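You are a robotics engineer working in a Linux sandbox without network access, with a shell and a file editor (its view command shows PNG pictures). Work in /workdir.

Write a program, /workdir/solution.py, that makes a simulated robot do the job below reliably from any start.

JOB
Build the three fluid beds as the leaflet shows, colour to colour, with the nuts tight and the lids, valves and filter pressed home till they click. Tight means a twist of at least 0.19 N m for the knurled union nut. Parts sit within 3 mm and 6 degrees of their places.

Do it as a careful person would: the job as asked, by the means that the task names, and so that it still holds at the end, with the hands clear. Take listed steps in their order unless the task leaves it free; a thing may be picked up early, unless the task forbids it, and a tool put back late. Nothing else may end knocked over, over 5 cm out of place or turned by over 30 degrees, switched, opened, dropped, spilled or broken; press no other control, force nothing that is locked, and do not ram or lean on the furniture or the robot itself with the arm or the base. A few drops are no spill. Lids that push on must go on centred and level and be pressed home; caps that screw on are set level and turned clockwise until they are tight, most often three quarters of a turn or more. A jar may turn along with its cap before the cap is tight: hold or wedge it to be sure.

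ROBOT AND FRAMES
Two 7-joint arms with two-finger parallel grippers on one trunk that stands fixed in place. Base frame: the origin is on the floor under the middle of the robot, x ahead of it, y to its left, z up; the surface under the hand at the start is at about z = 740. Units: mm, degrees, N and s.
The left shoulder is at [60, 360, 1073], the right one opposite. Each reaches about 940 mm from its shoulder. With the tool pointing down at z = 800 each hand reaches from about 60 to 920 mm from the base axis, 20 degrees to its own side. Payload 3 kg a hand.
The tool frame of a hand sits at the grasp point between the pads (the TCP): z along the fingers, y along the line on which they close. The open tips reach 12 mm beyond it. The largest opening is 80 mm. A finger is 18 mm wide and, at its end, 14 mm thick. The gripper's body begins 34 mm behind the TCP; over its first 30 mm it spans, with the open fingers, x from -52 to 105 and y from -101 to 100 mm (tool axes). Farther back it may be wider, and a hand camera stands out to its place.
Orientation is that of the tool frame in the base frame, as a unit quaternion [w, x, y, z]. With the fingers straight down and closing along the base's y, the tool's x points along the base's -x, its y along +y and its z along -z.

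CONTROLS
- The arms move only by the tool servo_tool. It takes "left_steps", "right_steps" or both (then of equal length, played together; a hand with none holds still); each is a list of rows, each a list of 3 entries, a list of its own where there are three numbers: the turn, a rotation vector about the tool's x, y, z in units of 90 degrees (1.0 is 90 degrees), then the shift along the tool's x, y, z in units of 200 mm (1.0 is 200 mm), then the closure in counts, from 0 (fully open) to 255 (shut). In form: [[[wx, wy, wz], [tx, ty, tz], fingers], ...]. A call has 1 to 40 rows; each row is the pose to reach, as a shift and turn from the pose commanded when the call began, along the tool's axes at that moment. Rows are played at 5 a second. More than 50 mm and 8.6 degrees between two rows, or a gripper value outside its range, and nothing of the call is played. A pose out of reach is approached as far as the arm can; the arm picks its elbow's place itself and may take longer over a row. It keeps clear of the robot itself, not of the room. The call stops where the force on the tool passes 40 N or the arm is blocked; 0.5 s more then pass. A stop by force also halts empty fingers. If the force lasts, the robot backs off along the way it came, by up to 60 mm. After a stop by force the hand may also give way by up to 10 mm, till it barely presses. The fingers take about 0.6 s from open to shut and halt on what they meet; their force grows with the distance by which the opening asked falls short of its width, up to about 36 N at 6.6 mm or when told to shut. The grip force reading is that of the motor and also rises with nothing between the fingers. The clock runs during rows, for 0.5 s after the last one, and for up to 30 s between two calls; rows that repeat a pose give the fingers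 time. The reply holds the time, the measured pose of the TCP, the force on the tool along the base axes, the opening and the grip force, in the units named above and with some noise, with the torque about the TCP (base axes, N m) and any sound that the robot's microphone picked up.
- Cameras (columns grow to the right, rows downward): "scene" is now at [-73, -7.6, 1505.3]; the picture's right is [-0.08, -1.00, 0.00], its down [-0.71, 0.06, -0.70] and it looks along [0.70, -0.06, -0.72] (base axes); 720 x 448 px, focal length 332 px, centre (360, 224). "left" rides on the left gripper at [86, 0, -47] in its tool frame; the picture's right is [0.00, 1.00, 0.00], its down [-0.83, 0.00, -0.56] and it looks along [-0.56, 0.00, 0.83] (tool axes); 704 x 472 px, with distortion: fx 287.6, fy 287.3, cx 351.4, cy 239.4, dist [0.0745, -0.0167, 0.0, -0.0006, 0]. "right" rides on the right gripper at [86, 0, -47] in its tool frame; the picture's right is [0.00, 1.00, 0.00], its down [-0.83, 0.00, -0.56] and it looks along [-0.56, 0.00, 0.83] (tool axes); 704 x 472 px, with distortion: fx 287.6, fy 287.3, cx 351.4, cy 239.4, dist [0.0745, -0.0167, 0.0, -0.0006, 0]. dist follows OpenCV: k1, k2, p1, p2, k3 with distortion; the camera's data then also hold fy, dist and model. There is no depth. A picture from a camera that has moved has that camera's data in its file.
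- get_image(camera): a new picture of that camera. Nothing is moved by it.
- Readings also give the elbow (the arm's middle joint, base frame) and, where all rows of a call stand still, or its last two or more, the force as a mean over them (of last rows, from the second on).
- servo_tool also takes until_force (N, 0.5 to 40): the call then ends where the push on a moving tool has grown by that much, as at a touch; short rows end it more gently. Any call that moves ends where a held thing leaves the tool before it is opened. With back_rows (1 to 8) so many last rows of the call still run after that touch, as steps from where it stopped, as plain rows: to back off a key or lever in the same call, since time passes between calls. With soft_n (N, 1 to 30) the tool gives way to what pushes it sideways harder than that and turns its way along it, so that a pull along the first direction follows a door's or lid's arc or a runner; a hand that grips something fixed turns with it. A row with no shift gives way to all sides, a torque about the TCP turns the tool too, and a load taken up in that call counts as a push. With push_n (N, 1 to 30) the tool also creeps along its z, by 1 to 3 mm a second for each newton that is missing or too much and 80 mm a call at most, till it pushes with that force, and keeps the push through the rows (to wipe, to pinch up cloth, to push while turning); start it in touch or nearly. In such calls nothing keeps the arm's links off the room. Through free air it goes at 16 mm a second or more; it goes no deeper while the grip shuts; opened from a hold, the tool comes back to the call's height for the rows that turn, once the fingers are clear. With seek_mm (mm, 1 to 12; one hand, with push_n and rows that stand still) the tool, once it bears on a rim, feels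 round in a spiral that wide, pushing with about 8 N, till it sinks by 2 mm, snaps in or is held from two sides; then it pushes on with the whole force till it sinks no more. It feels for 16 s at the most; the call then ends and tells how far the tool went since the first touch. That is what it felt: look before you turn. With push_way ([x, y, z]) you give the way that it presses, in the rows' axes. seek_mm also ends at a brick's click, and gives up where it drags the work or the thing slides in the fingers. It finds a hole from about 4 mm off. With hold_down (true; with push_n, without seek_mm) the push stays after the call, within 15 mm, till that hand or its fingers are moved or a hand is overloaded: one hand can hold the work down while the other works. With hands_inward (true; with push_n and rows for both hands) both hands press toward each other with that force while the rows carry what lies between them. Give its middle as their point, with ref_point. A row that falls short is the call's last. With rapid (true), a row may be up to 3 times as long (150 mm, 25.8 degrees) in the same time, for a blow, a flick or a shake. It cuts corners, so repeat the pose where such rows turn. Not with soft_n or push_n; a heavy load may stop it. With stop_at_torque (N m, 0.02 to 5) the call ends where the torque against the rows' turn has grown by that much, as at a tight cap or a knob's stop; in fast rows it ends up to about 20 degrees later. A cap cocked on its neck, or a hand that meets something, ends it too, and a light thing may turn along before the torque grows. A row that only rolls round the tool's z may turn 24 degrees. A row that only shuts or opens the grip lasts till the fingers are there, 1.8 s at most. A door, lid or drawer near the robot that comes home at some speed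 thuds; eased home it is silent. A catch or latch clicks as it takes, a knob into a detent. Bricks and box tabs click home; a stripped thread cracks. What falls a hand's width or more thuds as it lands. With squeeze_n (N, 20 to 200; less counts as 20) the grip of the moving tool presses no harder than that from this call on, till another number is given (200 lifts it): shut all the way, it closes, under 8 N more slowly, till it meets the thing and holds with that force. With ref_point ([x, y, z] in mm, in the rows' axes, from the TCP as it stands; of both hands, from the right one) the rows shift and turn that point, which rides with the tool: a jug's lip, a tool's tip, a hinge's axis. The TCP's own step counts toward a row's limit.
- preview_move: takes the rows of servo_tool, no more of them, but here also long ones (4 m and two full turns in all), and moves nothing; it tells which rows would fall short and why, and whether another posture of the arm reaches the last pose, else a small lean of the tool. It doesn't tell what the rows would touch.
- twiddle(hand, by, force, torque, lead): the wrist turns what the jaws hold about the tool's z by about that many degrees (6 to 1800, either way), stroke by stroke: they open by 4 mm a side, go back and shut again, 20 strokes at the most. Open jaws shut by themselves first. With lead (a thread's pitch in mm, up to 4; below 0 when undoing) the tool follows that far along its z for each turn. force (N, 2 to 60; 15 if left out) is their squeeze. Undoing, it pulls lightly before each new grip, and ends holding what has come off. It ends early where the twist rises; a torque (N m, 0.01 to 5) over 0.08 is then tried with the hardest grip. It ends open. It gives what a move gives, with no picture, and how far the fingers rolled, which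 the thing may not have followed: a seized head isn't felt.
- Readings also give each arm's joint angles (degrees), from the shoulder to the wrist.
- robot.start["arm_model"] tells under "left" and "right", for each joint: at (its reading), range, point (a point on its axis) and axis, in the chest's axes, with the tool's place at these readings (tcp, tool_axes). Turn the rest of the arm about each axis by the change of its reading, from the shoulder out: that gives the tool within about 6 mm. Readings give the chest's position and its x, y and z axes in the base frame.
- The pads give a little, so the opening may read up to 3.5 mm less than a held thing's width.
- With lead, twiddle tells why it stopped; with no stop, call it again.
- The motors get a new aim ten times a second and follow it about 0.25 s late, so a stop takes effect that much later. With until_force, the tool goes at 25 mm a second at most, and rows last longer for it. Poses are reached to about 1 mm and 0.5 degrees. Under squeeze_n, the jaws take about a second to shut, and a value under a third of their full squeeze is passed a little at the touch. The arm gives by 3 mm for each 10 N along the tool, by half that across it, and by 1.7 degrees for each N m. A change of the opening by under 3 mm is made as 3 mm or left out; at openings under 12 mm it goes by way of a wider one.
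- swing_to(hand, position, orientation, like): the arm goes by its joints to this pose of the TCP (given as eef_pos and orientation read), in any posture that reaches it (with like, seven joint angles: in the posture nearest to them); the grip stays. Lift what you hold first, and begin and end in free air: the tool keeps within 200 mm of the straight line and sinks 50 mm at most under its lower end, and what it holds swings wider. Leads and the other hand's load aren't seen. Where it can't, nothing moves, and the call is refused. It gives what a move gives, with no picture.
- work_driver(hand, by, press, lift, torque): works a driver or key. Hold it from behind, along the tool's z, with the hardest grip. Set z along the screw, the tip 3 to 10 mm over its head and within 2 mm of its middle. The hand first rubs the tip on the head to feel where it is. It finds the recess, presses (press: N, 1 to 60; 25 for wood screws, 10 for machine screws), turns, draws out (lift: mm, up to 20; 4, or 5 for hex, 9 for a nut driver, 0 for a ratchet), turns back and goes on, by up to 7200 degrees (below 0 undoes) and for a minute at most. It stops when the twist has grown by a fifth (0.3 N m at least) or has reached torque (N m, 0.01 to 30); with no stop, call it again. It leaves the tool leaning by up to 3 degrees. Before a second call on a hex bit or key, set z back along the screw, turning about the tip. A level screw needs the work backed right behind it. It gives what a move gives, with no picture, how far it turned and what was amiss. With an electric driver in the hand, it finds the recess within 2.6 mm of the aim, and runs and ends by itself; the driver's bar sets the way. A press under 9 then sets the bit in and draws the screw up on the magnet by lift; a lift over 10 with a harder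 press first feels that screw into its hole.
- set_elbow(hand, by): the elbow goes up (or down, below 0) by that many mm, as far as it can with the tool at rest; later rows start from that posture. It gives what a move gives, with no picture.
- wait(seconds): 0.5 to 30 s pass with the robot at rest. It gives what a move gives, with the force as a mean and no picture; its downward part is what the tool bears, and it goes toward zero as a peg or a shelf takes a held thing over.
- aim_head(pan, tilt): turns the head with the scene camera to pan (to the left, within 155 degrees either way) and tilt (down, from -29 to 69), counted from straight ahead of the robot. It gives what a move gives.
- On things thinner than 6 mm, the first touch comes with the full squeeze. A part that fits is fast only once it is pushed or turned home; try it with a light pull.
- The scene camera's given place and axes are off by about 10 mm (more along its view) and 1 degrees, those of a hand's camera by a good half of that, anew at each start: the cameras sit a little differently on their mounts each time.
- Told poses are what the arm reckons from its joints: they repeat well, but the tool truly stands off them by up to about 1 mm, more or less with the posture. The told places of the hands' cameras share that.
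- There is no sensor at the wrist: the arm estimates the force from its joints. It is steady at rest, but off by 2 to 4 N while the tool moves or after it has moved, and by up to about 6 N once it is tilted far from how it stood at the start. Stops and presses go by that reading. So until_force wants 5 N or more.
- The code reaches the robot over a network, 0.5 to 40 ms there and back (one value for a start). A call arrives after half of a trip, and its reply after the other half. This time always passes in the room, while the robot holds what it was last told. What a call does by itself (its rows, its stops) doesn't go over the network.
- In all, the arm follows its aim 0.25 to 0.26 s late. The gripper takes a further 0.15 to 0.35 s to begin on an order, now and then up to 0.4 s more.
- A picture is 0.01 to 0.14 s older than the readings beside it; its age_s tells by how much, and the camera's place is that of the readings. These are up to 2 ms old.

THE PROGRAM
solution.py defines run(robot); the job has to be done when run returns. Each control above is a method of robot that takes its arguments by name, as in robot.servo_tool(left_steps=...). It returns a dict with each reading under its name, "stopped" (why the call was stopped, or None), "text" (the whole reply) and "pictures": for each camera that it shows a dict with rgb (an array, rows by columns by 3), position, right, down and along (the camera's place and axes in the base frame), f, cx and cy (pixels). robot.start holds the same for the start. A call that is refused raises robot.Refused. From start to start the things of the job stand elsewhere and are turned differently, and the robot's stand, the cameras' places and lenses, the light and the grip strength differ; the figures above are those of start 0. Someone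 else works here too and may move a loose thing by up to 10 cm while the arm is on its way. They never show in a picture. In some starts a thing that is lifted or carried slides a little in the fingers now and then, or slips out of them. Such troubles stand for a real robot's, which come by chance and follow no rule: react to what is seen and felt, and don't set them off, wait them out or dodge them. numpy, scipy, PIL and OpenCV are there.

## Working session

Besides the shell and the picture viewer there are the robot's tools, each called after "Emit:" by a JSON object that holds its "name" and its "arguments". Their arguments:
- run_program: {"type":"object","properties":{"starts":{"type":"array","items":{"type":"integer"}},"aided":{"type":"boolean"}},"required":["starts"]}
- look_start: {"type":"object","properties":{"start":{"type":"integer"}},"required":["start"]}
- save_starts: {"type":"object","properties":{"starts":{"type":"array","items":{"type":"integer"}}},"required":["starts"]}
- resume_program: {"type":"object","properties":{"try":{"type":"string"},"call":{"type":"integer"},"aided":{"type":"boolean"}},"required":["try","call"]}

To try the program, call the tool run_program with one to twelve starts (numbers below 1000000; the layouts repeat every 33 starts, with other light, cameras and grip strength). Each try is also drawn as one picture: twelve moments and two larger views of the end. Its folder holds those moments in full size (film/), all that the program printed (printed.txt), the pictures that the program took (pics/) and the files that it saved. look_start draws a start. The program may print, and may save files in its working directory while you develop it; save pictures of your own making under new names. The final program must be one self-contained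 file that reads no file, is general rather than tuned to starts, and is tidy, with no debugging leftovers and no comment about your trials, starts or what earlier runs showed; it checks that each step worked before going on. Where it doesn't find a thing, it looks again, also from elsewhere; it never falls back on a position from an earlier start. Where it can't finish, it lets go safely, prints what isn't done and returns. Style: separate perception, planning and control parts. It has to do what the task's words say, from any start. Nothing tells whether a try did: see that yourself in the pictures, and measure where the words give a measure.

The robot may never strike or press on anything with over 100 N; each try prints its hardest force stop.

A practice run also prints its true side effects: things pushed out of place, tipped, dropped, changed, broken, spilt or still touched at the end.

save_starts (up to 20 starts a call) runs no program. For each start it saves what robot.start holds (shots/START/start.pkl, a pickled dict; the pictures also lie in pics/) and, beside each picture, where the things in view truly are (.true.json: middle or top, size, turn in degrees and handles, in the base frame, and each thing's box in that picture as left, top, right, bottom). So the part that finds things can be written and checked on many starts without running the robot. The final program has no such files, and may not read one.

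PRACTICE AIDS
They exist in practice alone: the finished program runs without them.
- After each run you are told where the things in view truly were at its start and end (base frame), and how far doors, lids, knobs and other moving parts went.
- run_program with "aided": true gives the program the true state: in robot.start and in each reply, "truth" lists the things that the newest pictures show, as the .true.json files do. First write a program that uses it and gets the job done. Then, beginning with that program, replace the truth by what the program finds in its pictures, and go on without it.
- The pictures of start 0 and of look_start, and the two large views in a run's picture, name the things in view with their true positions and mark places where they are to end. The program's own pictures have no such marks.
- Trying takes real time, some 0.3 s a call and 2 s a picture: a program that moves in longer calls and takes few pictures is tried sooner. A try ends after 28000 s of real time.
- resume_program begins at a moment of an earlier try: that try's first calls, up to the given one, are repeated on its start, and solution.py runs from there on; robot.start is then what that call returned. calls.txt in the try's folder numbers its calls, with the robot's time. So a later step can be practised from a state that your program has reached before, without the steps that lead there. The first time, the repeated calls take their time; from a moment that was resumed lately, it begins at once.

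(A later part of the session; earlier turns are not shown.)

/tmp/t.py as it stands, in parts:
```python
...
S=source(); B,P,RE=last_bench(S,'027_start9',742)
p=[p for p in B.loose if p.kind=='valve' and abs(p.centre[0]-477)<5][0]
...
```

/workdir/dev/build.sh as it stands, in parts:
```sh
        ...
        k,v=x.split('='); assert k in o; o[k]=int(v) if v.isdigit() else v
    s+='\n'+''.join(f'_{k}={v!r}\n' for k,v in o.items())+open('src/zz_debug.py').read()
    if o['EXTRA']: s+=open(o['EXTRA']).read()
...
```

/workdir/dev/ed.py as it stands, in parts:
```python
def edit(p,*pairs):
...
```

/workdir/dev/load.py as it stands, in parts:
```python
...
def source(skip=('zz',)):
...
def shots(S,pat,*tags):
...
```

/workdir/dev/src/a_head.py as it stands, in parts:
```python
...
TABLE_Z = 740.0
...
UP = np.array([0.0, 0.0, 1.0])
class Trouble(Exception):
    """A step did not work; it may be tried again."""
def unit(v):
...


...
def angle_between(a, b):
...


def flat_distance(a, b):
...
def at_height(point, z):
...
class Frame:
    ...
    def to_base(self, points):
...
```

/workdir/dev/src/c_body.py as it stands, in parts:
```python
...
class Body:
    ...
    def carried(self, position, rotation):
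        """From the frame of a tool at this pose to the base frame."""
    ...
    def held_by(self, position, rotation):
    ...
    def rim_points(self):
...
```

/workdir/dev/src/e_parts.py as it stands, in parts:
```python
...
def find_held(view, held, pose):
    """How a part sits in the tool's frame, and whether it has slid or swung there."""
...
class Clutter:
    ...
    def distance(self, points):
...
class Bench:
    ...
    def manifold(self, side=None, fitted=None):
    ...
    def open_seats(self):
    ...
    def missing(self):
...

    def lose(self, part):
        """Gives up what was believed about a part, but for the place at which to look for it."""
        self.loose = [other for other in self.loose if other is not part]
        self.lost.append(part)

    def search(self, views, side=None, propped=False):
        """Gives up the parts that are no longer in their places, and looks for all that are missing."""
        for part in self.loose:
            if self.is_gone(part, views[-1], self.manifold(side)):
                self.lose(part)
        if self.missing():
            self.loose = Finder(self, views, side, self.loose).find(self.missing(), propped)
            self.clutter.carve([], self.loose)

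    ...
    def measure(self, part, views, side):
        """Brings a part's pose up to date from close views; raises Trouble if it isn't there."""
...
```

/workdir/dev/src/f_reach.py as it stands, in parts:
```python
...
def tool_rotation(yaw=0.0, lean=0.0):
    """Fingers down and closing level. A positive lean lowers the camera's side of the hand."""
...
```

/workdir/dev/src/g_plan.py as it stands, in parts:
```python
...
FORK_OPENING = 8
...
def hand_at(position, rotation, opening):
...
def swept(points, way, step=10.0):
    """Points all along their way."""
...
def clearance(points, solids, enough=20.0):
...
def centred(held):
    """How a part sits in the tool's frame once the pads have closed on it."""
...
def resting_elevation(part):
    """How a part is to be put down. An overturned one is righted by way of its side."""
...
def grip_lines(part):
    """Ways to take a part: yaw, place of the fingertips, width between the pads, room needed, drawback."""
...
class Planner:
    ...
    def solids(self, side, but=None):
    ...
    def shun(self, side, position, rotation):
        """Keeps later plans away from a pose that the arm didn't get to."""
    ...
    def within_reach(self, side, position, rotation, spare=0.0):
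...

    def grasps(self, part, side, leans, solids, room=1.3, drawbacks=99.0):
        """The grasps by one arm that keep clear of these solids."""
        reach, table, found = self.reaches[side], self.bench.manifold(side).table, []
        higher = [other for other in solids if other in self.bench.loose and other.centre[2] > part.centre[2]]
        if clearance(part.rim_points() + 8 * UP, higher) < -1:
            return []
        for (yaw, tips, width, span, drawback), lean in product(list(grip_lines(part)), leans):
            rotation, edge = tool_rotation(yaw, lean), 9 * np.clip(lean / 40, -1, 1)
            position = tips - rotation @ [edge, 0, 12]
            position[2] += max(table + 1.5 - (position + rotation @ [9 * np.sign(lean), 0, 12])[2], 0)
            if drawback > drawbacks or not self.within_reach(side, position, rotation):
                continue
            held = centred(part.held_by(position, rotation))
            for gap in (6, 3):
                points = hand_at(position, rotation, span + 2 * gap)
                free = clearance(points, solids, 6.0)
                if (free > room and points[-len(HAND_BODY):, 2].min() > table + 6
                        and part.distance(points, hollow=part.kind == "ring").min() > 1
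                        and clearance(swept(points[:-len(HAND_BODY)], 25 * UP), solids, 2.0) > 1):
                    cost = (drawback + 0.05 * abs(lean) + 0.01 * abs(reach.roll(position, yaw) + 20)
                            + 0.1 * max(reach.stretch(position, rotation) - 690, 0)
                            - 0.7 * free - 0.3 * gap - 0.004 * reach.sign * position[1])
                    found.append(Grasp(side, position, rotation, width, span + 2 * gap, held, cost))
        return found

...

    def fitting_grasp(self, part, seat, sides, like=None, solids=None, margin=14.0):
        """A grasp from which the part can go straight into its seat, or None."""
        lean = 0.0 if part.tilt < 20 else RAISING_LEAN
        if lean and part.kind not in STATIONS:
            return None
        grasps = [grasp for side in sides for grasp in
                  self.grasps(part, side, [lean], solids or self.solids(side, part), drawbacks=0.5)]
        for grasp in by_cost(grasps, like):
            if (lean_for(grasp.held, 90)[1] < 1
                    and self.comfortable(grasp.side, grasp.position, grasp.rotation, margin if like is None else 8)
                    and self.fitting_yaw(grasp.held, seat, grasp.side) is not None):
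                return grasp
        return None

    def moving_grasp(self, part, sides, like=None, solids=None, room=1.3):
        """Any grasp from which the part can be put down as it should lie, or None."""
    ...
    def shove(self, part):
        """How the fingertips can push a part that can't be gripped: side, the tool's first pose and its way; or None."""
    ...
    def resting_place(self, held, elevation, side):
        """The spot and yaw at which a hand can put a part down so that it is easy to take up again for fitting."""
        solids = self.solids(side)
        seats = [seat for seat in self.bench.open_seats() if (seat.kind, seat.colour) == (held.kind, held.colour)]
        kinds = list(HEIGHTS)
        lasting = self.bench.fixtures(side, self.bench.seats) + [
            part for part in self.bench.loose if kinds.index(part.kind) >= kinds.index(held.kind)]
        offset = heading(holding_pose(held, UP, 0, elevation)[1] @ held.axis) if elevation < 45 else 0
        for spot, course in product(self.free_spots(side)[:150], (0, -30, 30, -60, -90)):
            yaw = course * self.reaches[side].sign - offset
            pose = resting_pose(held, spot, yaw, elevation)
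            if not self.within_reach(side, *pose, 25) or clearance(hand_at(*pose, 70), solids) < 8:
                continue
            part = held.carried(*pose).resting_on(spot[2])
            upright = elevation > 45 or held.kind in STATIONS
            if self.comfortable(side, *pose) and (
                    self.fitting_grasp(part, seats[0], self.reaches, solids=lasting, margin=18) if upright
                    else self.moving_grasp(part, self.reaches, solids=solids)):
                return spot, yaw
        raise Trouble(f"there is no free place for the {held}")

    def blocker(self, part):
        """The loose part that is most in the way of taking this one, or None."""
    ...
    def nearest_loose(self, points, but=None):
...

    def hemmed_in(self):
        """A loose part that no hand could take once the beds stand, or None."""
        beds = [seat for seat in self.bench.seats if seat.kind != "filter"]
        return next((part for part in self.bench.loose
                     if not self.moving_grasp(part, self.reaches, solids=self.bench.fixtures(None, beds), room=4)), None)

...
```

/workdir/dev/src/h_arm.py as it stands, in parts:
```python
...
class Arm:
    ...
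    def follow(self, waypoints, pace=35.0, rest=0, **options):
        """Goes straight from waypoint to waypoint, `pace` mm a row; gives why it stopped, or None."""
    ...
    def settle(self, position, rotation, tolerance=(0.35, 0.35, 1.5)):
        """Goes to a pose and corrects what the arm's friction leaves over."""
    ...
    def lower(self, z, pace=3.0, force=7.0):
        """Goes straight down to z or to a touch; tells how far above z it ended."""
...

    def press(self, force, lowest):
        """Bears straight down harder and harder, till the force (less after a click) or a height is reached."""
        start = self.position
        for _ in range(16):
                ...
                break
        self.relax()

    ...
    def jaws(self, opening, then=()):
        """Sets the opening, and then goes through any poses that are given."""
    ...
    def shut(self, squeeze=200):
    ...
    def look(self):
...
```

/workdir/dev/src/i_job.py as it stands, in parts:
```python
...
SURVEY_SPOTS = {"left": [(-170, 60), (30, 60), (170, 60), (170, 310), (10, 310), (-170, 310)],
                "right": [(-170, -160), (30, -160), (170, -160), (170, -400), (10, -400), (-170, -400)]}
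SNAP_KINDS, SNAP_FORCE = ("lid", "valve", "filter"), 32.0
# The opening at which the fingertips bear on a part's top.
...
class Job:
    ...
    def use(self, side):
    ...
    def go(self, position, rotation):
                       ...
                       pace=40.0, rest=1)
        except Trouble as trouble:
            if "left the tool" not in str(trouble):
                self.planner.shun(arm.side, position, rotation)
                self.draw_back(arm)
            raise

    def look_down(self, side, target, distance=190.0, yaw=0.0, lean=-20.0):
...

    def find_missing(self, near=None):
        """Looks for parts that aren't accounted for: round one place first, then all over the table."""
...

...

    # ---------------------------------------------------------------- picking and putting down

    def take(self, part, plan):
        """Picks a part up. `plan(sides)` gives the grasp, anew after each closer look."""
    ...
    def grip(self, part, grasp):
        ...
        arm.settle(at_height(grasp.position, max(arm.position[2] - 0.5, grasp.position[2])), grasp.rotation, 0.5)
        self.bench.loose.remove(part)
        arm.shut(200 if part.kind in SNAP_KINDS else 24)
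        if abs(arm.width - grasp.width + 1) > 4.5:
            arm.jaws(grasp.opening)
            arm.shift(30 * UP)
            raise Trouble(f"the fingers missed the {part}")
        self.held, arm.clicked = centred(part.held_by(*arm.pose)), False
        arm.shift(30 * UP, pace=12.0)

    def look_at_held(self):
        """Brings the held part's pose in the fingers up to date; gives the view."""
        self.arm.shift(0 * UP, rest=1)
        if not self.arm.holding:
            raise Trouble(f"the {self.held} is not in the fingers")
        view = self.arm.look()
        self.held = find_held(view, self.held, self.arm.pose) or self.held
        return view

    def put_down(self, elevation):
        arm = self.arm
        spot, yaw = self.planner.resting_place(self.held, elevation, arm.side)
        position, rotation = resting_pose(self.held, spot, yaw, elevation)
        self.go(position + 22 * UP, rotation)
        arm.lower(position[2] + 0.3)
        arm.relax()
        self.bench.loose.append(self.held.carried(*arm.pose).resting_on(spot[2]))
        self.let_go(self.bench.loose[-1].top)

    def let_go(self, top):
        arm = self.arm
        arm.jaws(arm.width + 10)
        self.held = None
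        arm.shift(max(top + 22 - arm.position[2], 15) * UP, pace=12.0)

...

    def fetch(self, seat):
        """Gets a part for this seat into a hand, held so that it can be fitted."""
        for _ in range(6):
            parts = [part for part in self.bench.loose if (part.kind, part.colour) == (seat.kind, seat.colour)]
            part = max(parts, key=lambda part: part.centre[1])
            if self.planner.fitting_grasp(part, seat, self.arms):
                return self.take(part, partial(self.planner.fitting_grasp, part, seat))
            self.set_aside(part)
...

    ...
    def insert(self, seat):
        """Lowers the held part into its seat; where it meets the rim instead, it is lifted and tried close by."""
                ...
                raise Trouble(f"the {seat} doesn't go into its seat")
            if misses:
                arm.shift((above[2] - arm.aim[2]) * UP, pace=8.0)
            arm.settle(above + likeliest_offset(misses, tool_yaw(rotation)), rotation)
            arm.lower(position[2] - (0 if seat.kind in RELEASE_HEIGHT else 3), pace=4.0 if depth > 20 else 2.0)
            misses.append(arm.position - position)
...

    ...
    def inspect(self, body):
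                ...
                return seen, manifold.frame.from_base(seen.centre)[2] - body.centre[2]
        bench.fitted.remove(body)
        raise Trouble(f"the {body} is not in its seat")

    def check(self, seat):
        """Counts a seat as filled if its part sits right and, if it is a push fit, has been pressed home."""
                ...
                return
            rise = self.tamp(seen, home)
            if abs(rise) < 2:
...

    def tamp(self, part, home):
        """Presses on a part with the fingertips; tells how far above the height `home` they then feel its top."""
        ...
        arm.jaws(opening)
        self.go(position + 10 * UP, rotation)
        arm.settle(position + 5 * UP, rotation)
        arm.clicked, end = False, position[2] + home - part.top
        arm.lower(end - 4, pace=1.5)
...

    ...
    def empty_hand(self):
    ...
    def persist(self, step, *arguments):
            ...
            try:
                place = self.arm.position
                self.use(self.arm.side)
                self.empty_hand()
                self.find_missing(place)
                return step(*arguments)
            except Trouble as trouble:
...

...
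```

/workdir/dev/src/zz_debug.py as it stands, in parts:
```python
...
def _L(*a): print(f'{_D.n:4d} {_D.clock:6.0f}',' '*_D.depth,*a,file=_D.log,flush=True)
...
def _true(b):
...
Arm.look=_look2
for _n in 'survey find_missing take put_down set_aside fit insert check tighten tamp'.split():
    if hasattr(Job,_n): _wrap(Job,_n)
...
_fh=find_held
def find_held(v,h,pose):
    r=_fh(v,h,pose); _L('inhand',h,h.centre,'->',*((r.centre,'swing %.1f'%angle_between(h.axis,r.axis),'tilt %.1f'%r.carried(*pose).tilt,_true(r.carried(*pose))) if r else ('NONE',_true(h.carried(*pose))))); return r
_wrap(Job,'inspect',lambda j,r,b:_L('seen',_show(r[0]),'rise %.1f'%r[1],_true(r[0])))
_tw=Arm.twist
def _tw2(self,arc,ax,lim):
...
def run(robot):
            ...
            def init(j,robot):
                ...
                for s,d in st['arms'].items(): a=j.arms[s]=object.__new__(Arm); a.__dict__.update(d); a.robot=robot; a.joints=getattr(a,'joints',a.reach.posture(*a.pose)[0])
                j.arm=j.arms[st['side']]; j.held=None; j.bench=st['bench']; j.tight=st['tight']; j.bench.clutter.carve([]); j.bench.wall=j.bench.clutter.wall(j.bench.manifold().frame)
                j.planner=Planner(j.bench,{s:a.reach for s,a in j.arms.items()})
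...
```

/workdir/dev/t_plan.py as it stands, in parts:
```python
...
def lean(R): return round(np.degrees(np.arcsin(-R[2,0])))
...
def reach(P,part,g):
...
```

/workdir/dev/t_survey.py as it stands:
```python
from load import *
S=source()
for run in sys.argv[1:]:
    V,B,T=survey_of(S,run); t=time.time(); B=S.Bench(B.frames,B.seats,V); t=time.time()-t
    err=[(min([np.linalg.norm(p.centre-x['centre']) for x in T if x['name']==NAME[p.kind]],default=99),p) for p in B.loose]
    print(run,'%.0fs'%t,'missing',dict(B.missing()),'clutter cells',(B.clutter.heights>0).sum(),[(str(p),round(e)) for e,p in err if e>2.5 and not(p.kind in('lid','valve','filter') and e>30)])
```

```bash
cd /workdir/dev; cat >> /tmp/t.py <<'E'
for q in B.loose: print(q,q.centre,round(q.tilt))
print([B.manifold(s).table for s in RE])
p.centre=np.array((478.4,-6.7,749.3)); side='right'; table=B.manifold(side).table
for (yaw,tips,width,span,db) in S.grip_lines(p):
    if db<.5:
        R=S.tool_rotation(yaw,-47); pos=tips-R@[-9,0,12]; pos[2]+=max(table+1.5-(pos+R@[-9,0,12])[2],0)
        pts=S.hand_at(pos,R,span+12); n=len(S.HAND_BODY)
        print(yaw,tips,pos,P.within_reach(side,pos,R),[(type(s).__name__,round(float(s.distance(pts).min()),1)) for s in P.solids(side,p) if s.distance(pts).min()<8],pts[-n:,2].min()-table,p.distance(pts).min())
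E
timeout 200 python /tmp/t.py | tail -12
```

```text
(476.9, -4.8, 749.4) right 30 (array([36.32, 59.11,  2.28, 73.81,  4.14, 93.73,  6.83]), np.float64(39.89452766530297)) -0.04528473413210704 660.0531696430938
(476.9, -4.8, 749.4) right 30 (array([36.32, 59.11,  2.28, 73.81,  4.14, 93.73,  6.83]), np.float64(39.89452766530297)) -0.04528473413210704 660.0531696430938
(478.4, -6.7, 749.3) left 28 (array([ 14.43,  48.18,  16.25, 100.46,  28.62,  64.45,  36.49]), np.float64(50.818014268733485)) -0.08196025333426299 572.3270520169299
(478.4, -6.7, 749.3) left 28 (array([ 14.43,  48.18,  16.25, 100.46,  28.62,  64.45,  36.49]), np.float64(50.818014268733485)) -0.08196025333426299 572.3270520169299
orange lid [515.56 330.47 748.22] 0
orange tube [ 451.42 -114.04  771.09] 0
filter [752.6  -41.63 754.06] 88
valve [ 645.17 -570.76  748.2 ] 78
valve [477.2  -8.1 748.3] 84
[np.float64(740.2112366844799), np.float64(741.1958225582056)]
28.0 [488.93  -1.1  743.86] [491.26   0.14 758.62] True [('Body', 4.7), ('Body', 0.9)] 10.088313360947382 5.900936702186197
208.0 [488.93  -1.1  743.86] [486.6   -2.34 758.62] True [('Body', -0.0)] 10.088313360947382 5.900034744473816
```

```bash
cd /workdir/dev; cat ed.py; cat > /tmp/e.py <<'E'
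import sys; sys.path.insert(0,'/workdir/dev')
from ed import edit
edit('g_plan.py',
('''        higher = [other for other in solids if other in self.bench.loose and other.centre[2] > part.centre[2]]
        if clearance(part.rim_points() + 8 * UP, higher) < -1:
            return []
''',''),
('''    def grasps(self, part''','''    def is_burdened(self, part):
        """Whether another loose part lies on this one."""
        higher = [other for other in self.bench.loose if other.centre[2] > part.centre[2]]
        return clearance(part.rim_points() + 8 * UP, higher) < -1

    def grasps(self, part'''),
('like=None, solids=None, margin=14.0):','like=None, solids=None, spare=0.0):'),
('solids or self.solids(side, part), drawbacks=0.5)]','solids or self.solids(side, part), 1.3 + spare, drawbacks=0.5)]'),
('margin if like is None else 8)','14 + spare if like is None else 8)'),
('solids=lasting, margin=18)','solids=lasting, spare=4)'),
)
edit('e_parts.py',
('''    def search(self, views, side=None''','''    def unfit(self, body):
        """Counts a part as lost that was taken to be in its seat."""
        self.fitted.remove(body)
        self.lose(replace(body, centre=self.manifold().frame.to_base(body.centre)))

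    def search(self, views, side=None'''))
edit('i_job.py',
('''SNAP_KINDS, SNAP''','''# Views of one place from three sides: yaw, lean.
ROUND_VIEWS = [(0, -20), (-70, 12), (35, 12)]
SNAP_KINDS, SNAP'''),
('''        except Trouble as trouble:
            if "left the tool" not in str(trouble):
''','''        except Trouble as trouble:
            self.check_hold()
            if "left the tool" not in str(trouble):
'''),
(('    def find_missing(self, near=None):','    # ---------------------------------------------------------------- picking'),'''    def find_missing(self):
        """Looks for parts that aren't accounted for: where they were lost, then all over the table."""
        bench = self.bench
        for part in bench.lost[::-1]:
            self.find_in_seats(part)
            if part.name in bench.missing() and (views := self.look_round(part.centre)):
                bench.search(views, self.arm.side, propped=True)
        for (shift, yaw), side in product(((-40, -50), (20, -140)), sorted(self.arms, key=self.arm.side.__ne__)):
            self.comb(side, [bench.frames[side].to_base([x + shift, y, 0]) for x, y in SURVEY_SPOTS[side]], yaw)
        bench.lost.clear()
        if bench.missing():
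            raise Trouble("can't find: " + ", ".join(f"{colour} {kind}".strip() for kind, colour in bench.missing()))

    def glance(self, side, place, yaw, lean):
        """A list with one view of a place on the table, which is empty if the hand doesn't get there."""
        with suppress(Trouble):
            self.use(side).jaws(80)
            return [self.look_down(side, at_height(place, TABLE_Z), 260, yaw * self.arm.reach.sign, lean)]
        return []

    def look_round(self, place):
        """Views of a place from several sides, by the hand in use unless it lies far over on the other's side."""
        side = self.arm.side if abs(place[1]) < 200 else "left" if place[1] > 0 else "right"
        return [view for yaw, lean in ROUND_VIEWS for view in self.glance(side, place, yaw, lean)]

    def comb(self, side, places, yaw):
        """Looks at one place after the other for as long as a part is missing."""
        bench, views = self.bench, []
        for place in places:
            if bench.missing():
                views += self.glance(side, place, yaw, -10)
                if len(views) > 1:
                    bench.search(views[-4:], side)
        if views:
            bench.search(views, side, propped=True)

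    def find_in_seats(self, part):
        """Takes a lost part as fitted if it has fallen into a seat of its own."""
        bench = self.bench
        for seat in bench.open_seats():
            place = bench.frames[self.arm.side].to_base(seat.centre)
            if seat.name == part.name and seat.name in bench.missing() and flat_distance(place, part.centre) < 70:
                with suppress(Trouble):
                    self.check(seat)

'''),
(('''        self.bench.loose.remove(part)
        arm.shut(''','    def put_down'),'''        arm.shut(200 if part.kind in SNAP_KINDS else 24)
        held, width = centred(part.held_by(*arm.pose)), arm.width
        if width < max(grasp.width / 2, 3) or not arm.lift(30):
            self.bench.lose(part)
            self.let_go(part.top, grasp.opening)
            raise Trouble(f"the fingers missed the {part}")
        self.bench.loose.remove(part)
        self.held, arm.clicked = held, False
        if abs(width - grasp.width + 1) > 4.5:
            raise Trouble(f"the {part} is not held as planned")

    def check_hold(self):
        """Notes the place at which a part has left the fingers, if it has."""
        if self.held:
            self.arm.follow([(self.arm.aim, self.arm.aim_rotation)], rest=4)
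            if not self.arm.holding:
                self.bench.lose(self.held.carried(*self.arm.pose))
                self.held = None

    def look_at_held(self):
        """Brings the held part's pose in the fingers up to date; gives the view."""
        self.arm.shift(0 * UP, rest=1)
        if not self.arm.holding:
            raise Trouble(f"the {self.held} is not in the fingers")
        view = self.arm.look()
        self.held, slid = find_held(view, self.held, self.arm.pose)
        if slid:
            raise Trouble(f"the {self.held} has slid in the fingers")
        return view

'''),
(('    def let_go(self, top):','    def fetch'),'''    def let_go(self, top, opening=0.0):
        arm = self.arm
        arm.jaws(opening or arm.width + 10)
        self.held = None
        arm.shift(max(top + 22 - arm.position[2], 15) * UP, pace=12.0)

    def is_free(self, part):
        return not self.planner.is_burdened(part) and self.planner.moving_grasp(part, self.arms)

    def move(self, part):
        self.take(part, partial(self.planner.moving_grasp, part))
        self.put_down(resting_elevation(part))

    def set_aside(self, part):
        """Moves a part to where it is easy to take, or else a part that is in its way."""
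        tangle = []
        while part and part not in tangle:
            if not self.is_free(part) and (views := self.look_round(part.centre)):
                self.bench.measure(part, views, self.arm.side)
            if self.is_free(part):
                return self.move(part)
            tangle.append(part)
            part = self.planner.blocker(part)
        return self.untangle(tangle)

    def untangle(self, parts):
        """Draws one of these parts out from under the others, or else pushes one along."""
        for part in parts:
            if self.planner.moving_grasp(part, self.arms):
                return self.move(part)
        for part in parts[::-1]:
            if shove := self.planner.shove(part):
                return self.push(part, *shove)
        raise Trouble(f"no hand can get at the {parts[0]}")

    def push(self, part, side, position, rotation, way):
        arm = self.use(side)
        arm.jaws(FORK_OPENING)
        self.go(position + 30 * UP, rotation)
        arm.settle(position + 30 * UP, rotation, (0.7, 0.7, 2))
        if arm.lower(position[2]) < 2.5:
            arm.follow([(arm.aim + way, rotation)], pace=5.0, until_force=12)
        else:
            self.planner.shun(side, position, rotation)
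        self.bench.lose(replace(part, centre=part.centre + at_height(arm.position - position, 0)))
        arm.shift(40 * UP - 2 * unit(way), pace=12.0)
        self.find_missing()

'''),
(('            parts = [part for part in self.bench.loose if (part.kind','                return self.take(part, partial(self.planner.fitting_grasp'),
'''            if seat not in self.bench.open_seats():
                return None
            part = max((part for part in self.bench.loose if part.name == seat.name), key=lambda part: part.centre[1])
            if not self.planner.is_burdened(part) and self.planner.fitting_grasp(part, seat, self.arms):
'''),
)
E
python /tmp/e.py; grep -n "__str__" -B12 -A6 src/c_body.py; grep -n "\.kind, [a-z]*\.colour)" src/*.py
```

```text
def edit(p,*pairs):
    s=open('/workdir/dev/src/'+p).read()
    for a,b in pairs:
        if isinstance(a,tuple):
            i=s.index(a[0]); j=s.index(a[1],i) if a[1] else len(s); s=s[:i]+b+s[j:]
        else:
            assert s.count(a)==1,(p,a,s.count(a)); s=s.replace(a,b)
    open('/workdir/dev/src/'+p,'w').write(s)
1-@dataclass(eq=False)
2-class Body:
3-    """A part and its pose."""
4-    kind: str
5-    centre: np.ndarray
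6-    axis: np.ndarray = field(default_factory=UP.copy)
7-    colour: str = ""
8-
9:    def __str__(self):
10-        return f"{self.colour} {self.kind}".strip()
11-
12-    @property
13-    def layers(self):
14-        return SHAPES[self.kind]
15-
src/e_parts.py:413:        return (Counter((seat.kind, seat.colour) for seat in self.seats)
src/e_parts.py:414:                - Counter((body.kind, body.colour) for body in self.fitted + self.loose))
src/g_plan.py:331:        seats = [seat for seat in self.bench.open_seats() if (seat.kind, seat.colour) == (held.kind, held.colour)]
```

```bash
cd /workdir/dev; cat > /tmp/e.py <<'E'
import sys; sys.path.insert(0,'/workdir/dev')
from ed import edit
edit('c_body.py',('''    @property
    def layers(self):''','''    @property
    def name(self):
        return self.kind, self.colour

    @property
    def layers(self):'''))
edit('e_parts.py',(('        return (Counter((seat.kind, seat.colour)','\n    def lose'),'''        return Counter(seat.name for seat in self.seats) - Counter(body.name for body in self.fitted + self.loose)
'''))
edit('g_plan.py',('if (seat.kind, seat.colour) == (held.kind, held.colour)]','if seat.name == held.name]'))
edit('h_arm.py',('''    def press(self''','''    def lift(self, by):
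        """Goes straight up with what is held; tells whether it came along freely."""
        return not self.follow([(self.aim + by * UP, self.aim_rotation)], pace=10.0, until_force=20)

    def press(self'''))
edit('i_job.py',
('''        self.bench.lose(replace(part, centre=part.centre + at_height(arm.position - position, 0)))
        arm.shift(40 * UP - 2 * unit(way), pace=12.0)
        self.find_missing()
''','''        part.centre = part.centre + at_height(arm.position - position, 0)
        self.bench.lose(part)
        arm.shift(40 * UP - 2 * unit(way), pace=12.0)
        raise Trouble(f"the {part} had to be pushed along")
'''),
('''            if seat not in self.bench.open_seats():
                return None
''',''),
('''            if misses:
                arm.shift((above[2] - arm.aim[2]) * UP, pace=8.0)
''','''            if misses:
                above[2] = max(above[2], arm.position[2] + 2)
                arm.shift((above[2] - arm.aim[2]) * UP, pace=8.0)
'''),
('''        bench.fitted.remove(body)
        raise Trouble(f"the {body} is not in its seat")''','''        bench.unfit(body)
        raise Trouble(f"the {body} is not in its seat")'''),
(('''            rise = self.tamp(seen, home)''','    def tamp('),'''            if body.kind == "tube" and seen.tilt > 6:
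                break
            rise = self.tamp(seen, home)
            if abs(rise) < 2:
                return
            if rise < 0:
                break
        self.bench.unfit(body)
        if rise > 0:
            self.bench.loose.append(seen)
        raise Trouble(f"the {body} doesn't go home")

'''),
('''        self.go(position + 10 * UP, rotation)
        arm.settle(position + 5 * UP, rotation)
''','''        self.go(position + 15 * UP, rotation)
        arm.settle(position + 15 * UP, rotation)
'''),
('''        if self.held:
            self.arm.follow([(self.arm.aim, self.arm.aim_rotation)], rest=4)
        if self.held and self.arm.holding:
            self.put_down(resting_elevation(self.held.carried(*self.arm.pose)))
        self.held = None
''','''        self.check_hold()
        if self.held:
            elevation = resting_elevation(self.held.carried(*self.arm.pose))
            self.use(self.arm.side)
            self.put_down(elevation)
'''),
('''                place = self.arm.position
                self.use(self.arm.side)
                self.empty_hand()
                self.find_missing(place)
''','''                self.empty_hand()
                self.find_missing()
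'''))
edit('zz_debug.py',(('''    r=_fh(v,h,pose); _L''','\n_wrap(Job,\'inspect\''),'''    r,slid=_fh(v,h,pose); _L('inhand',h,h.centre,'->',*((r.centre,'swing %.1f'%angle_between(h.axis,r.axis),'tilt %.1f'%r.carried(*pose).tilt,'SLID'*int(slid),_true(r.carried(*pose))) if r is not h else ('NONE',_true(h.carried(*pose))))); return r,slid'''),
("survey find_missing take","survey find_missing look_round comb push untangle take"),
("j.tight=st['tight'];","j.tight=st['tight']; j.bench.lost=getattr(j.bench,'lost',[]);"))
E
python /tmp/e.py
cat > t_slid.py <<'E'
from load import *
S=source(); n=0; out={}
for pat in sys.argv[1:]:
  for r in shots(S,pat,'line_up'):
    v=r['view']; p,R,w=r['tool']; h=r['held']
    s,slid=S.find_held(v,h,(p,R)); n+=1
    sight=S.unit(h.centre-S.CAMERA_PLACE); d=s.centre-h.centre; c=np.linalg.norm((d-(d@sight)*sight)[::2])
    out.setdefault(h.kind,[]).append(c if s is not h else -1)
    if slid or s is h: print(r['file'],h,'slid',slid,'none',s is h,d,'%.1f'%S.angle_between(s.axis,h.axis))
for k,v in out.items(): print(k,len(v),np.sort(v)[-6:])
E
timeout 550 python t_slid.py '026_*'
```

```text
disc 21 [0.43 0.43 0.52 0.52 0.53 0.54]
ring 20 [0.64 0.67 0.72 0.73 0.84 1.67]
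tube 14 [0.23 0.25 0.31 0.32 0.35 0.44]
nut 12 [0.17 0.2  0.28 0.28 0.32 0.34]
lid 12 [0.32 0.37 0.43 0.47 0.56 0.71]
valve 12 [1.17 1.18 1.18 1.23 1.42 1.89]
filter 4 [0.29 0.65 1.03 1.56]
```

```bash
cd /workdir/dev; cat > /tmp/e.py <<'E'
import sys; sys.path.insert(0,'/workdir/dev')
from ed import edit
edit('g_plan.py',('''    def hemmed_in(self):''','''    def next_for(self, seat):
        """The loose part to be dealt with next for this seat: one that lies on it, or else one that belongs in it."""
        points = swept(self.bench.manifold().frame.to_base(seat.rim_points()), 30 * UP)
        return self.nearest_loose(points) or max((part for part in self.bench.loose if part.name == seat.name),
                                                 key=lambda part: part.centre[1])

    def hemmed_in(self):'''))
edit('i_job.py',
(('            part = max((part for part','                return self.take(part, partial(self.planner.fitting_grasp'),
'''            part = self.planner.next_for(seat)
            if (part.name == seat.name and not self.planner.is_burdened(part)
                    and self.planner.fitting_grasp(part, seat, self.arms)):
'''))
E
python /tmp/e.py; cat build.sh; python lint.py; ./build.sh dbg CAP=75 MAXT=25; python -c "
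import ast;ast.parse(open('/workdir/solution.py').read())"; (timeout 300 python t_survey.py 026_start1 | tail -8); timeout 250 python t_plan.py 026_start0 | tail -5
```

```text
#!/bin/bash
# build.sh -> final solution.py ; build.sh dbg [RESUME=abs.pkl] [UNTIL=kind] [CAP=minutes] [MAXT=troubles] [PEEK=strokes] [EXTRA=file] -> with logging
cd /workdir/dev
python - "$@" <<'PY'
import sys
a=sys.argv[1:]
s='\n\n\n'.join(open(f'src/{f}.py').read().strip('\n') for f in open('order.txt').read().split())+'\n'
if a:
    o=dict(RESUME=None,UNTIL=None,CAP=50,MAXT=8,PEEK=0,EXTRA=None)
    for x in a[1:]:
        k,v=x.split('='); assert k in o; o[k]=int(v) if v.isdigit() else v
    s+='\n'+''.join(f'_{k}={v!r}\n' for k,v in o.items())+open('src/zz_debug.py').read()
    if o['EXTRA']: s+=open(o['EXTRA']).read()
compile(s,'solution.py','exec'); open('/workdir/solution.py','w').write(s); print(s.count('\n'),'lines')
PY
long lines [838, 1258, 1515, 1526, 1585, 1618, 1623, 1681, 1686, 2017, 2142]
2471 lines
026_start1 14s missing {} clutter cells 4271 []
026_start0 52 [disc 771,404 l l-15 w45] dl8 dl13 dl15 rl11 rl17 blk [valve 537,57 l l10 w17] rl18 hem [valve 653,137 l l0 w36] tr25 tr17 tr16 nr24 nr27 nr16 Nl38:32 Nr50:11 Nr38:32 lr11 ll21 [lid 854,59 l l30 w47] ll13 vl16 vl24 [valve 869,-254 r l20 w36] vr14 [filter 578,32 l l0 w55] fl31
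```

Emit:
{"name": "run_program", "arguments": {"starts": [0,1,9,10,11,12], "aided": true}}

```text
start 0: the program ran to its end; ended at 2327 s after 1311 calls; force stops 2, the hardest at 40 N; side effects: none; picture: runs/028_start0/film.png
truly, at the start (base frame, mm): porous disc middle [746.0, 100.0, 745.0], turned 138.0 degrees; sealing ring middle [517.0, 212.0, 744.0], turned 179.0 degrees; powder tube middle [726.0, -350.0, 771.0], turned -117.0 degrees; porous disc middle [675.0, 189.0, 745.0], turned -154.0 degrees; sealing ring middle [795.0, 178.0, 744.0], turned 143.0 degrees; powder tube middle [732.0, -222.0, 771.0], turned 163.0 degrees; porous disc middle [772.0, 403.0, 745.0], turned 10.0 degrees; sealing ring middle [544.0, 58.0, 744.0], turned -47.0 degrees; powder tube middle [837.0, -392.0, 771.0], turned 141.0 degrees; knurled union nut middle [585.0, -277.0, 749.0], turned 64.0 degrees; dust lid middle [500.0, -21.0, 747.0], turned 178.0 degrees; needle valve middle [654.0, 137.0, 748.0], turned 101.0 degrees; knurled union nut middle [540.0, -404.0, 749.0], turned -170.0 degrees; dust lid middle [798.0, 257.0, 747.0], turned 78.0 degrees; needle valve middle [536.0, 57.0, 752.0], turned 5.0 degrees; knurled union nut middle [650.0, -439.0, 749.0], turned 91.0 degrees
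truly, at the end (base frame, mm): powder tube middle [677.0, 81.0, 820.0], turned -132.0 degrees; powder tube middle [678.0, -15.0, 820.0], turned 130.0 degrees; powder tube middle [677.0, -110.0, 820.0], turned 125.0 degrees; knurled union nut middle [677.0, 80.0, 792.0], turned 79.0 degrees; dust lid middle [677.0, 81.0, 847.0], turned 114.0 degrees; needle valve middle [497.0, 184.0, 748.0], turned -148.0 degrees; knurled union nut middle [677.0, -15.0, 792.0], turned -138.0 degrees; dust lid middle [678.0, -15.0, 847.0], turned 109.0 degrees; needle valve middle [432.0, 110.0, 748.0], turned 101.0 degrees; knurled union nut middle [677.0, -110.0, 792.0], turned 124.0 degrees; dust lid middle [848.0, 37.0, 747.0], turned 60.0 degrees; needle valve middle [868.0, -253.0, 748.0], turned 84.0 degrees; air filter middle [578.0, 33.0, 753.0], turned -86.0 degrees
Trying again: there is no free way for the left hand.
Trying again: there is no free way for the left hand.
Trying again: the right arm was stopped: stopped in row 2 (right hand): the force on the tool passed its limit at 40 N (the readings are from after the stop); the commanded pose is now the measured one.
Trying again: the fingers met something beside the orange lid.
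Trying again: the fingers met something beside the orange lid.
Trying again: the fingers met something beside the orange lid.
Trying again: the fingers met something beside the orange lid.
Trying again: the left arm was stopped: stopped in row 9 (left hand): the arm was blocked (forearm on something outside); the commanded pose is now the measured one.
Trying again: the orange lid had to be pushed along.
Trying again: the orange lid had to be pushed along.
Trying again: the right arm was stopped: stopped in row 7 (right hand): the arm was blocked (forearm on something outside); the commanded pose is now the measured one.
Trying again: the right arm was stopped: stopped in row 8 (right hand): the arm was blocked (forearm on something outside); the commanded pose is now the measured one.
Stopped: the left arm was stopped: stopped in row 5 (left hand): the arm was blocked (forearm on something outside); the commanded pose is now the measured one. Not done: fit orange lid (1), fit valve (3), fit filter (1).
real 3102 cpu 607

start 1: the program ran to its end; ended at 2241 s after 1271 calls; force stops 0; side effects: fb valve2 is still touched; picture: runs/028_start1/film.png
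truly, at the start (base frame, mm): porous disc middle [516.0, 170.0, 745.0], turned 71.0 degrees; sealing ring middle [830.0, 255.0, 744.0], turned 67.0 degrees; powder tube middle [456.0, -468.0, 771.0], turned -160.0 degrees; porous disc middle [553.0, 295.0, 745.0], turned 138.0 degrees; sealing ring middle [746.0, 366.0, 744.0], turned 120.0 degrees; powder tube middle [588.0, -248.0, 771.0], turned -75.0 degrees; porous disc middle [799.0, 155.0, 745.0], turned -153.0 degrees; sealing ring middle [594.0, 184.0, 744.0], turned -109.0 degrees; powder tube middle [505.0, 25.0, 771.0], turned -51.0 degrees; knurled union nut middle [721.0, -314.0, 749.0], turned -30.0 degrees; dust lid middle [697.0, 55.0, 747.0], turned 88.0 degrees; needle valve middle [658.0, -208.0, 748.0], turned -8.0 degrees; knurled union nut middle [443.0, -167.0, 749.0], turned -116.0 degrees; dust lid middle [668.0, 231.0, 747.0], turned 106.0 degrees; needle valve middle [689.0, -150.0, 748.0], turned -120.0 degrees; knurled union nut middle [601.0, -393.0, 749.0], turned 48.0 degrees
truly, at the end (base frame, mm): powder tube middle [627.0, 80.0, 820.0], turned 156.0 degrees; powder tube middle [627.0, -15.0, 820.0], turned -103.0 degrees; powder tube middle [627.0, -110.0, 820.0], turned 9.0 degrees; knurled union nut middle [627.0, -15.0, 792.0], turned -16.0 degrees; dust lid middle [628.0, 79.0, 847.0], turned 92.0 degrees; needle valve middle [658.0, -208.0, 748.0], turned -8.0 degrees; knurled union nut middle [627.0, 80.0, 792.0], turned -115.0 degrees; dust lid middle [627.0, -15.0, 847.0], turned 136.0 degrees; needle valve middle [689.0, -150.0, 748.0], turned -120.0 degrees; knurled union nut middle [627.0, -110.0, 792.0], turned 78.0 degrees; dust lid middle [627.0, -110.0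, 847.0], turned -101.0 degrees; needle valve middle [397.0, 390.0, 1312.0], turned -81.0 degrees; air filter middle [399.0, -75.0, 753.0], turned 0.0 degrees
Trying again: the disc is no longer where it was.
Trying again: the left arm was stopped: stopped in row 26 (left hand): the held thing left the tool; the commanded pose is now the measured one.
Trying again: the ring is no longer where it was.
Trying again: the left arm was stopped: stopped in row 8 (left hand): the arm was blocked (forearm on something outside); the commanded pose is now the measured one.
Trying again: the left arm was stopped: stopped in row 9 (left hand): the held thing left the tool; the commanded pose is now the measured one.
Trying again: the left arm was stopped: stopped in row 6 (left hand): the held thing left the tool; the commanded pose is now the measured one.
Trying again: there is no free way for the left hand.
Trying again: there is no free way for the left hand.
Trying again: there is no free way for the left hand.
Trying again: there is no free way for the left hand.
Trying again: there is no free way for the left hand.
Trying again: there is no free way for the left hand.
Trying again: there is no free way for the left hand.
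Stopped: there is no free way for the left hand. Not done: fit valve (3), fit filter (1).
real 3149 cpu 656

start 9: the program ran to its end; ended at 2481 s after 1400 calls; force stops 1, the hardest at 40 N; side effects: none; picture: runs/028_start9/film.png
truly, at the start (base frame, mm): porous disc middle [426.0, 239.0, 745.0], turned 43.0 degrees; sealing ring middle [533.0, 104.0, 744.0], turned 104.0 degrees; powder tube middle [647.0, -246.0, 771.0], turned -47.0 degrees; porous disc middle [677.0, 466.0, 745.0], turned -91.0 degrees; sealing ring middle [789.0, 122.0, 744.0], turned -140.0 degrees; powder tube middle [903.0, -304.0, 771.0], turned -169.0 degrees; porous disc middle [517.0, 196.0, 745.0], turned 150.0 degrees; sealing ring middle [757.0, 354.0, 744.0], turned -160.0 degrees; powder tube middle [452.0, -114.0, 771.0], turned 102.0 degrees; knurled union nut middle [491.0, 20.0, 749.0], turned -102.0 degrees; dust lid middle [922.0, 291.0, 747.0], turned 129.0 degrees; needle valve middle [720.0, 259.0, 748.0], turned 32.0 degrees; knurled union nut middle [687.0, -404.0, 749.0], turned -5.0 degrees; dust lid middle [644.0, 264.0, 747.0], turned 61.0 degrees; needle valve middle [842.0, 28.0, 748.0], turned -26.0 degrees; knurled union nut middle [808.0, -373.0, 749.0], turned -35.0 degrees
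truly, at the end (base frame, mm): powder tube middle [677.0, 130.0, 820.0], turned -79.0 degrees; powder tube middle [678.0, 35.0, 820.0], turned 179.0 degrees; powder tube middle [677.0, -60.0, 820.0], turned 57.0 degrees; knurled union nut middle [677.0, 130.0, 792.0], turned -85.0 degrees; dust lid middle [677.0, 130.0, 847.0], turned -141.0 degrees; needle valve middle [613.0, 130.0, 777.0], turned 167.0 degrees; knurled union nut middle [677.0, -60.0, 792.0], turned 28.0 degrees; dust lid middle [678.0, 35.0, 847.0], turned 78.0 degrees; needle valve middle [842.0, 28.0, 748.0], turned -26.0 degrees; knurled union nut middle [677.0, 35.0, 792.0], turned -3.0 degrees; dust lid middle [677.0, -60.0, 847.0], turned -112.0 degrees; needle valve middle [780.0, -212.0, 748.0], turned -4.0 degrees; air filter middle [496.0, -201.0, 753.0], turned 146.0 degrees
Trying again: the fingers missed the disc.
Trying again: the left arm was stopped: stopped in row 10 (left hand): the held thing left the tool; the commanded pose is now the measured one.
Trying again: the filter is not held as planned.
Trying again: the right arm was stopped: stopped in row 7 (right hand): the force on the tool passed its limit at 40 N (the readings are from after the stop); the commanded pose is now the measured one.
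Trying again: the fingers met something beside the valve.
Trying again: no hand can get at the valve.
Trying again: no hand can get at the valve.
Trying again: no hand can get at the valve.
Trying again: no hand can get at the valve.
Trying again: no hand can get at the valve.
Trying again: no hand can get at the valve.
Trying again: no hand can get at the valve.
Trying again: the valve can't be taken as planned.
Stopped: no hand can get at the valve. Not done: fit valve (2), fit filter (1).
real 3222 cpu 564

start 10: the program ran to its end; ended at 2230 s after 1335 calls; force stops 0; side effects: none; picture: runs/028_start10/film.png
truly, at the start (base frame, mm): porous disc middle [544.0, 380.0, 745.0], turned 24.0 degrees; sealing ring middle [715.0, 59.0, 744.0], turned -36.0 degrees; powder tube middle [516.0, -141.0, 771.0], turned 139.0 degrees; porous disc middle [779.0, 163.0, 745.0], turned -12.0 degrees; sealing ring middle [488.0, -9.0, 744.0], turned -71.0 degrees; powder tube middle [626.0, -423.0, 771.0], turned -35.0 degrees; porous disc middle [540.0, 204.0, 745.0], turned -120.0 degrees; sealing ring middle [787.0, 326.0, 744.0], turned 168.0 degrees; powder tube middle [937.0, -318.0, 771.0], turned 108.0 degrees; knurled union nut middle [764.0, -306.0, 749.0], turned 1.0 degrees; dust lid middle [509.0, 93.0, 747.0], turned 178.0 degrees; needle valve middle [899.0, 237.0, 748.0], turned 49.0 degrees; knurled union nut middle [606.0, -248.0, 749.0], turned 21.0 degrees; dust lid middle [694.0, -17.0, 747.0], turned 95.0 degrees; needle valve middle [674.0, 144.0, 748.0], turned -83.0 degrees; knurled union nut middle [852.0, -320.0, 749.0], turned 128.0 degrees
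truly, at the end (base frame, mm): powder tube middle [627.0, 80.0, 820.0], turned 79.0 degrees; powder tube middle [627.0, -15.0, 820.0], turned -92.0 degrees; powder tube middle [627.0, -110.0, 820.0], turned -12.0 degrees; knurled union nut middle [627.0, -15.0, 792.0], turned 17.0 degrees; dust lid middle [627.0, 80.0, 847.0], turned -167.0 degrees; needle valve middle [563.0, 80.0, 777.0], turned -169.0 degrees; knurled union nut middle [627.0, 80.0, 792.0], turned 25.0 degrees; dust lid middle [627.0, -15.0, 847.0], turned 176.0 degrees; needle valve middle [563.0, -15.0, 777.0], turned -169.0 degrees; knurled union nut middle [627.0, -110.0, 793.0], turned -56.0 degrees; dust lid middle [627.0, -110.0, 847.0], turned 158.0 degrees; needle valve middle [563.0, -110.0, 777.0], turned -147.0 degrees; air filter middle [593.0, -173.0, 787.0], turned -80.0 degrees
Trying again: the purple tube is no longer where it was.
Trying again: the fingers missed the orange tube.
Trying again: the fingers missed the nut.
Trying again: a nut is not yet down and tight.
Trying again: the right arm was stopped: stopped in row 7 (right hand): the held thing left the tool; the commanded pose is now the measured one.
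Trying again: the right arm was stopped: stopped in row 15 (right hand): the held thing left the tool; the commanded pose is now the measured one.
The three fluid beds are built.
real 2862 cpu 459

start 11: the program ran to its end; ended at 2058 s after 1219 calls; force stops 0; side effects: none; picture: runs/028_start11/film.png
truly, at the start (base frame, mm): porous disc middle [617.0, 291.0, 745.0], turned -8.0 degrees; sealing ring middle [512.0, 105.0, 744.0], turned -22.0 degrees; powder tube middle [802.0, -302.0, 771.0], turned -56.0 degrees; porous disc middle [528.0, 200.0, 745.0], turned -16.0 degrees; sealing ring middle [548.0, 292.0, 744.0], turned 8.0 degrees; powder tube middle [560.0, -299.0, 771.0], turned -96.0 degrees; porous disc middle [769.0, 354.0, 745.0], turned -48.0 degrees; sealing ring middle [858.0, 204.0, 744.0], turned 114.0 degrees; powder tube middle [460.0, -296.0, 771.0], turned -156.0 degrees; knurled union nut middle [458.0, -9.0, 749.0], turned 47.0 degrees; dust lid middle [821.0, 103.0, 747.0], turned -79.0 degrees; needle valve middle [779.0, 169.0, 748.0], turned -54.0 degrees; knurled union nut middle [587.0, -182.0, 749.0], turned 165.0 degrees; dust lid middle [940.0, 285.0, 747.0], turned 138.0 degrees; needle valve middle [522.0, 100.0, 754.0], turned 108.0 degrees; knurled union nut middle [716.0, -314.0, 749.0], turned 108.0 degrees
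truly, at the end (base frame, mm): powder tube middle [678.0, 130.0, 820.0], turned -86.0 degrees; powder tube middle [677.0, 35.0, 820.0], turned -125.0 degrees; powder tube middle [678.0, -60.0, 820.0], turned 175.0 degrees; knurled union nut middle [677.0, 130.0, 792.0], turned 33.0 degrees; dust lid middle [821.0, 103.0, 747.0], turned -79.0 degrees; needle valve middle [779.0, 169.0, 748.0], turned -54.0 degrees; knurled union nut middle [677.0, 35.0, 792.0], turned 111.0 degrees; dust lid middle [940.0, 285.0, 747.0], turned 138.0 degrees; needle valve middle [459.0, 192.0, 748.0], turned -70.0 degrees; knurled union nut middle [677.0, -60.0, 801.0], turned 124.0 degrees; dust lid middle [663.0, 384.0, 747.0], turned 92.0 degrees; needle valve middle [729.0, 76.0, 748.0], turned -119.0 degrees; air filter middle [848.0, -216.0, 753.0], turned -115.0 degrees
Trying again: the left arm was stopped: stopped in row 13 (left hand): the held thing left the tool; the commanded pose is now the measured one.
Trying again: the ring had to be pushed along.
Trying again: the right arm was stopped: stopped in row 16 (right hand): the held thing left the tool; the commanded pose is now the measured one.
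Trying again: the nut is no longer where it was.
Trying again: the nut is no longer where it was.
Trying again: a nut is not yet down and tight.
Trying again: a nut is not yet down and tight.
Trying again: a nut is not yet down and tight.
Trying again: a nut is not yet down and tight.
Trying again: a nut is not yet down and tight.
Trying again: a nut is not yet down and tight.
Trying again: a nut is not yet down and tight.
Trying again: a nut is not yet down and tight.
Trying again: a nut is not yet down and tight.
Trying again: a nut is not yet down and tight.
Stopped: a nut is not yet down and tight. Not done: fit purple lid (1), fit green lid (1), fit orange lid (1), fit valve (3), fit filter (1), tighten nut (2).
real 2768 cpu 522

start 12: the program ran to its end; ended at 2171 s after 1342 calls; force stops 0; side effects: none; picture: runs/028_start12/film.png
truly, at the start (base frame, mm): porous disc middle [576.0, 501.0, 745.0], turned 84.0 degrees; sealing ring middle [452.0, 248.0, 744.0], turned -168.0 degrees; powder tube middle [653.0, -202.0, 771.0], turned -84.0 degrees; porous disc middle [633.0, 359.0, 745.0], turned 5.0 degrees; sealing ring middle [744.0, 347.0, 744.0], turned 41.0 degrees; powder tube middle [871.0, -229.0, 771.0], turned 56.0 degrees; porous disc middle [741.0, 441.0, 745.0], turned 132.0 degrees; sealing ring middle [805.0, 248.0, 744.0], turned -177.0 degrees; powder tube middle [425.0, -186.0, 771.0], turned 144.0 degrees; knurled union nut middle [524.0, -191.0, 749.0], turned 16.0 degrees; dust lid middle [515.0, 29.0, 747.0], turned -35.0 degrees; needle valve middle [741.0, -214.0, 748.0], turned 128.0 degrees; knurled union nut middle [507.0, -76.0, 749.0], turned -118.0 degrees; dust lid middle [722.0, 209.0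, 747.0], turned 170.0 degrees; needle valve middle [527.0, 240.0, 748.0], turned 106.0 degrees; knurled union nut middle [733.0, -336.0, 749.0], turned 141.0 degrees
truly, at the end (base frame, mm): powder tube middle [626.0, 180.0, 820.0], turned -115.0 degrees; powder tube middle [627.0, 85.0, 820.0], turned -33.0 degrees; powder tube middle [627.0, -10.0, 820.0], turned 100.0 degrees; knurled union nut middle [627.0, 85.0, 792.0], turned 16.0 degrees; dust lid middle [626.0, 180.0, 847.0], turned -20.0 degrees; needle valve middle [563.0, -10.0, 777.0], turned -168.0 degrees; knurled union nut middle [627.0, 180.0, 792.0], turned -104.0 degrees; dust lid middle [627.0, 85.0, 847.0], turned -160.0 degrees; needle valve middle [563.0, 180.0, 777.0], turned -168.0 degrees; knurled union nut middle [627.0, -10.0, 792.0], turned 172.0 degrees; dust lid middle [627.0, -10.0, 847.0], turned 58.0 degrees; needle valve middle [563.0, 85.0, 777.0], turned 142.0 degrees; air filter middle [593.0, -73.0, 787.0], turned -152.0 degrees
Trying again: the right arm was stopped: stopped in row 15 (right hand): the held thing left the tool; the commanded pose is now the measured one.
The three fluid beds are built.
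real 2833 cpu 457
```

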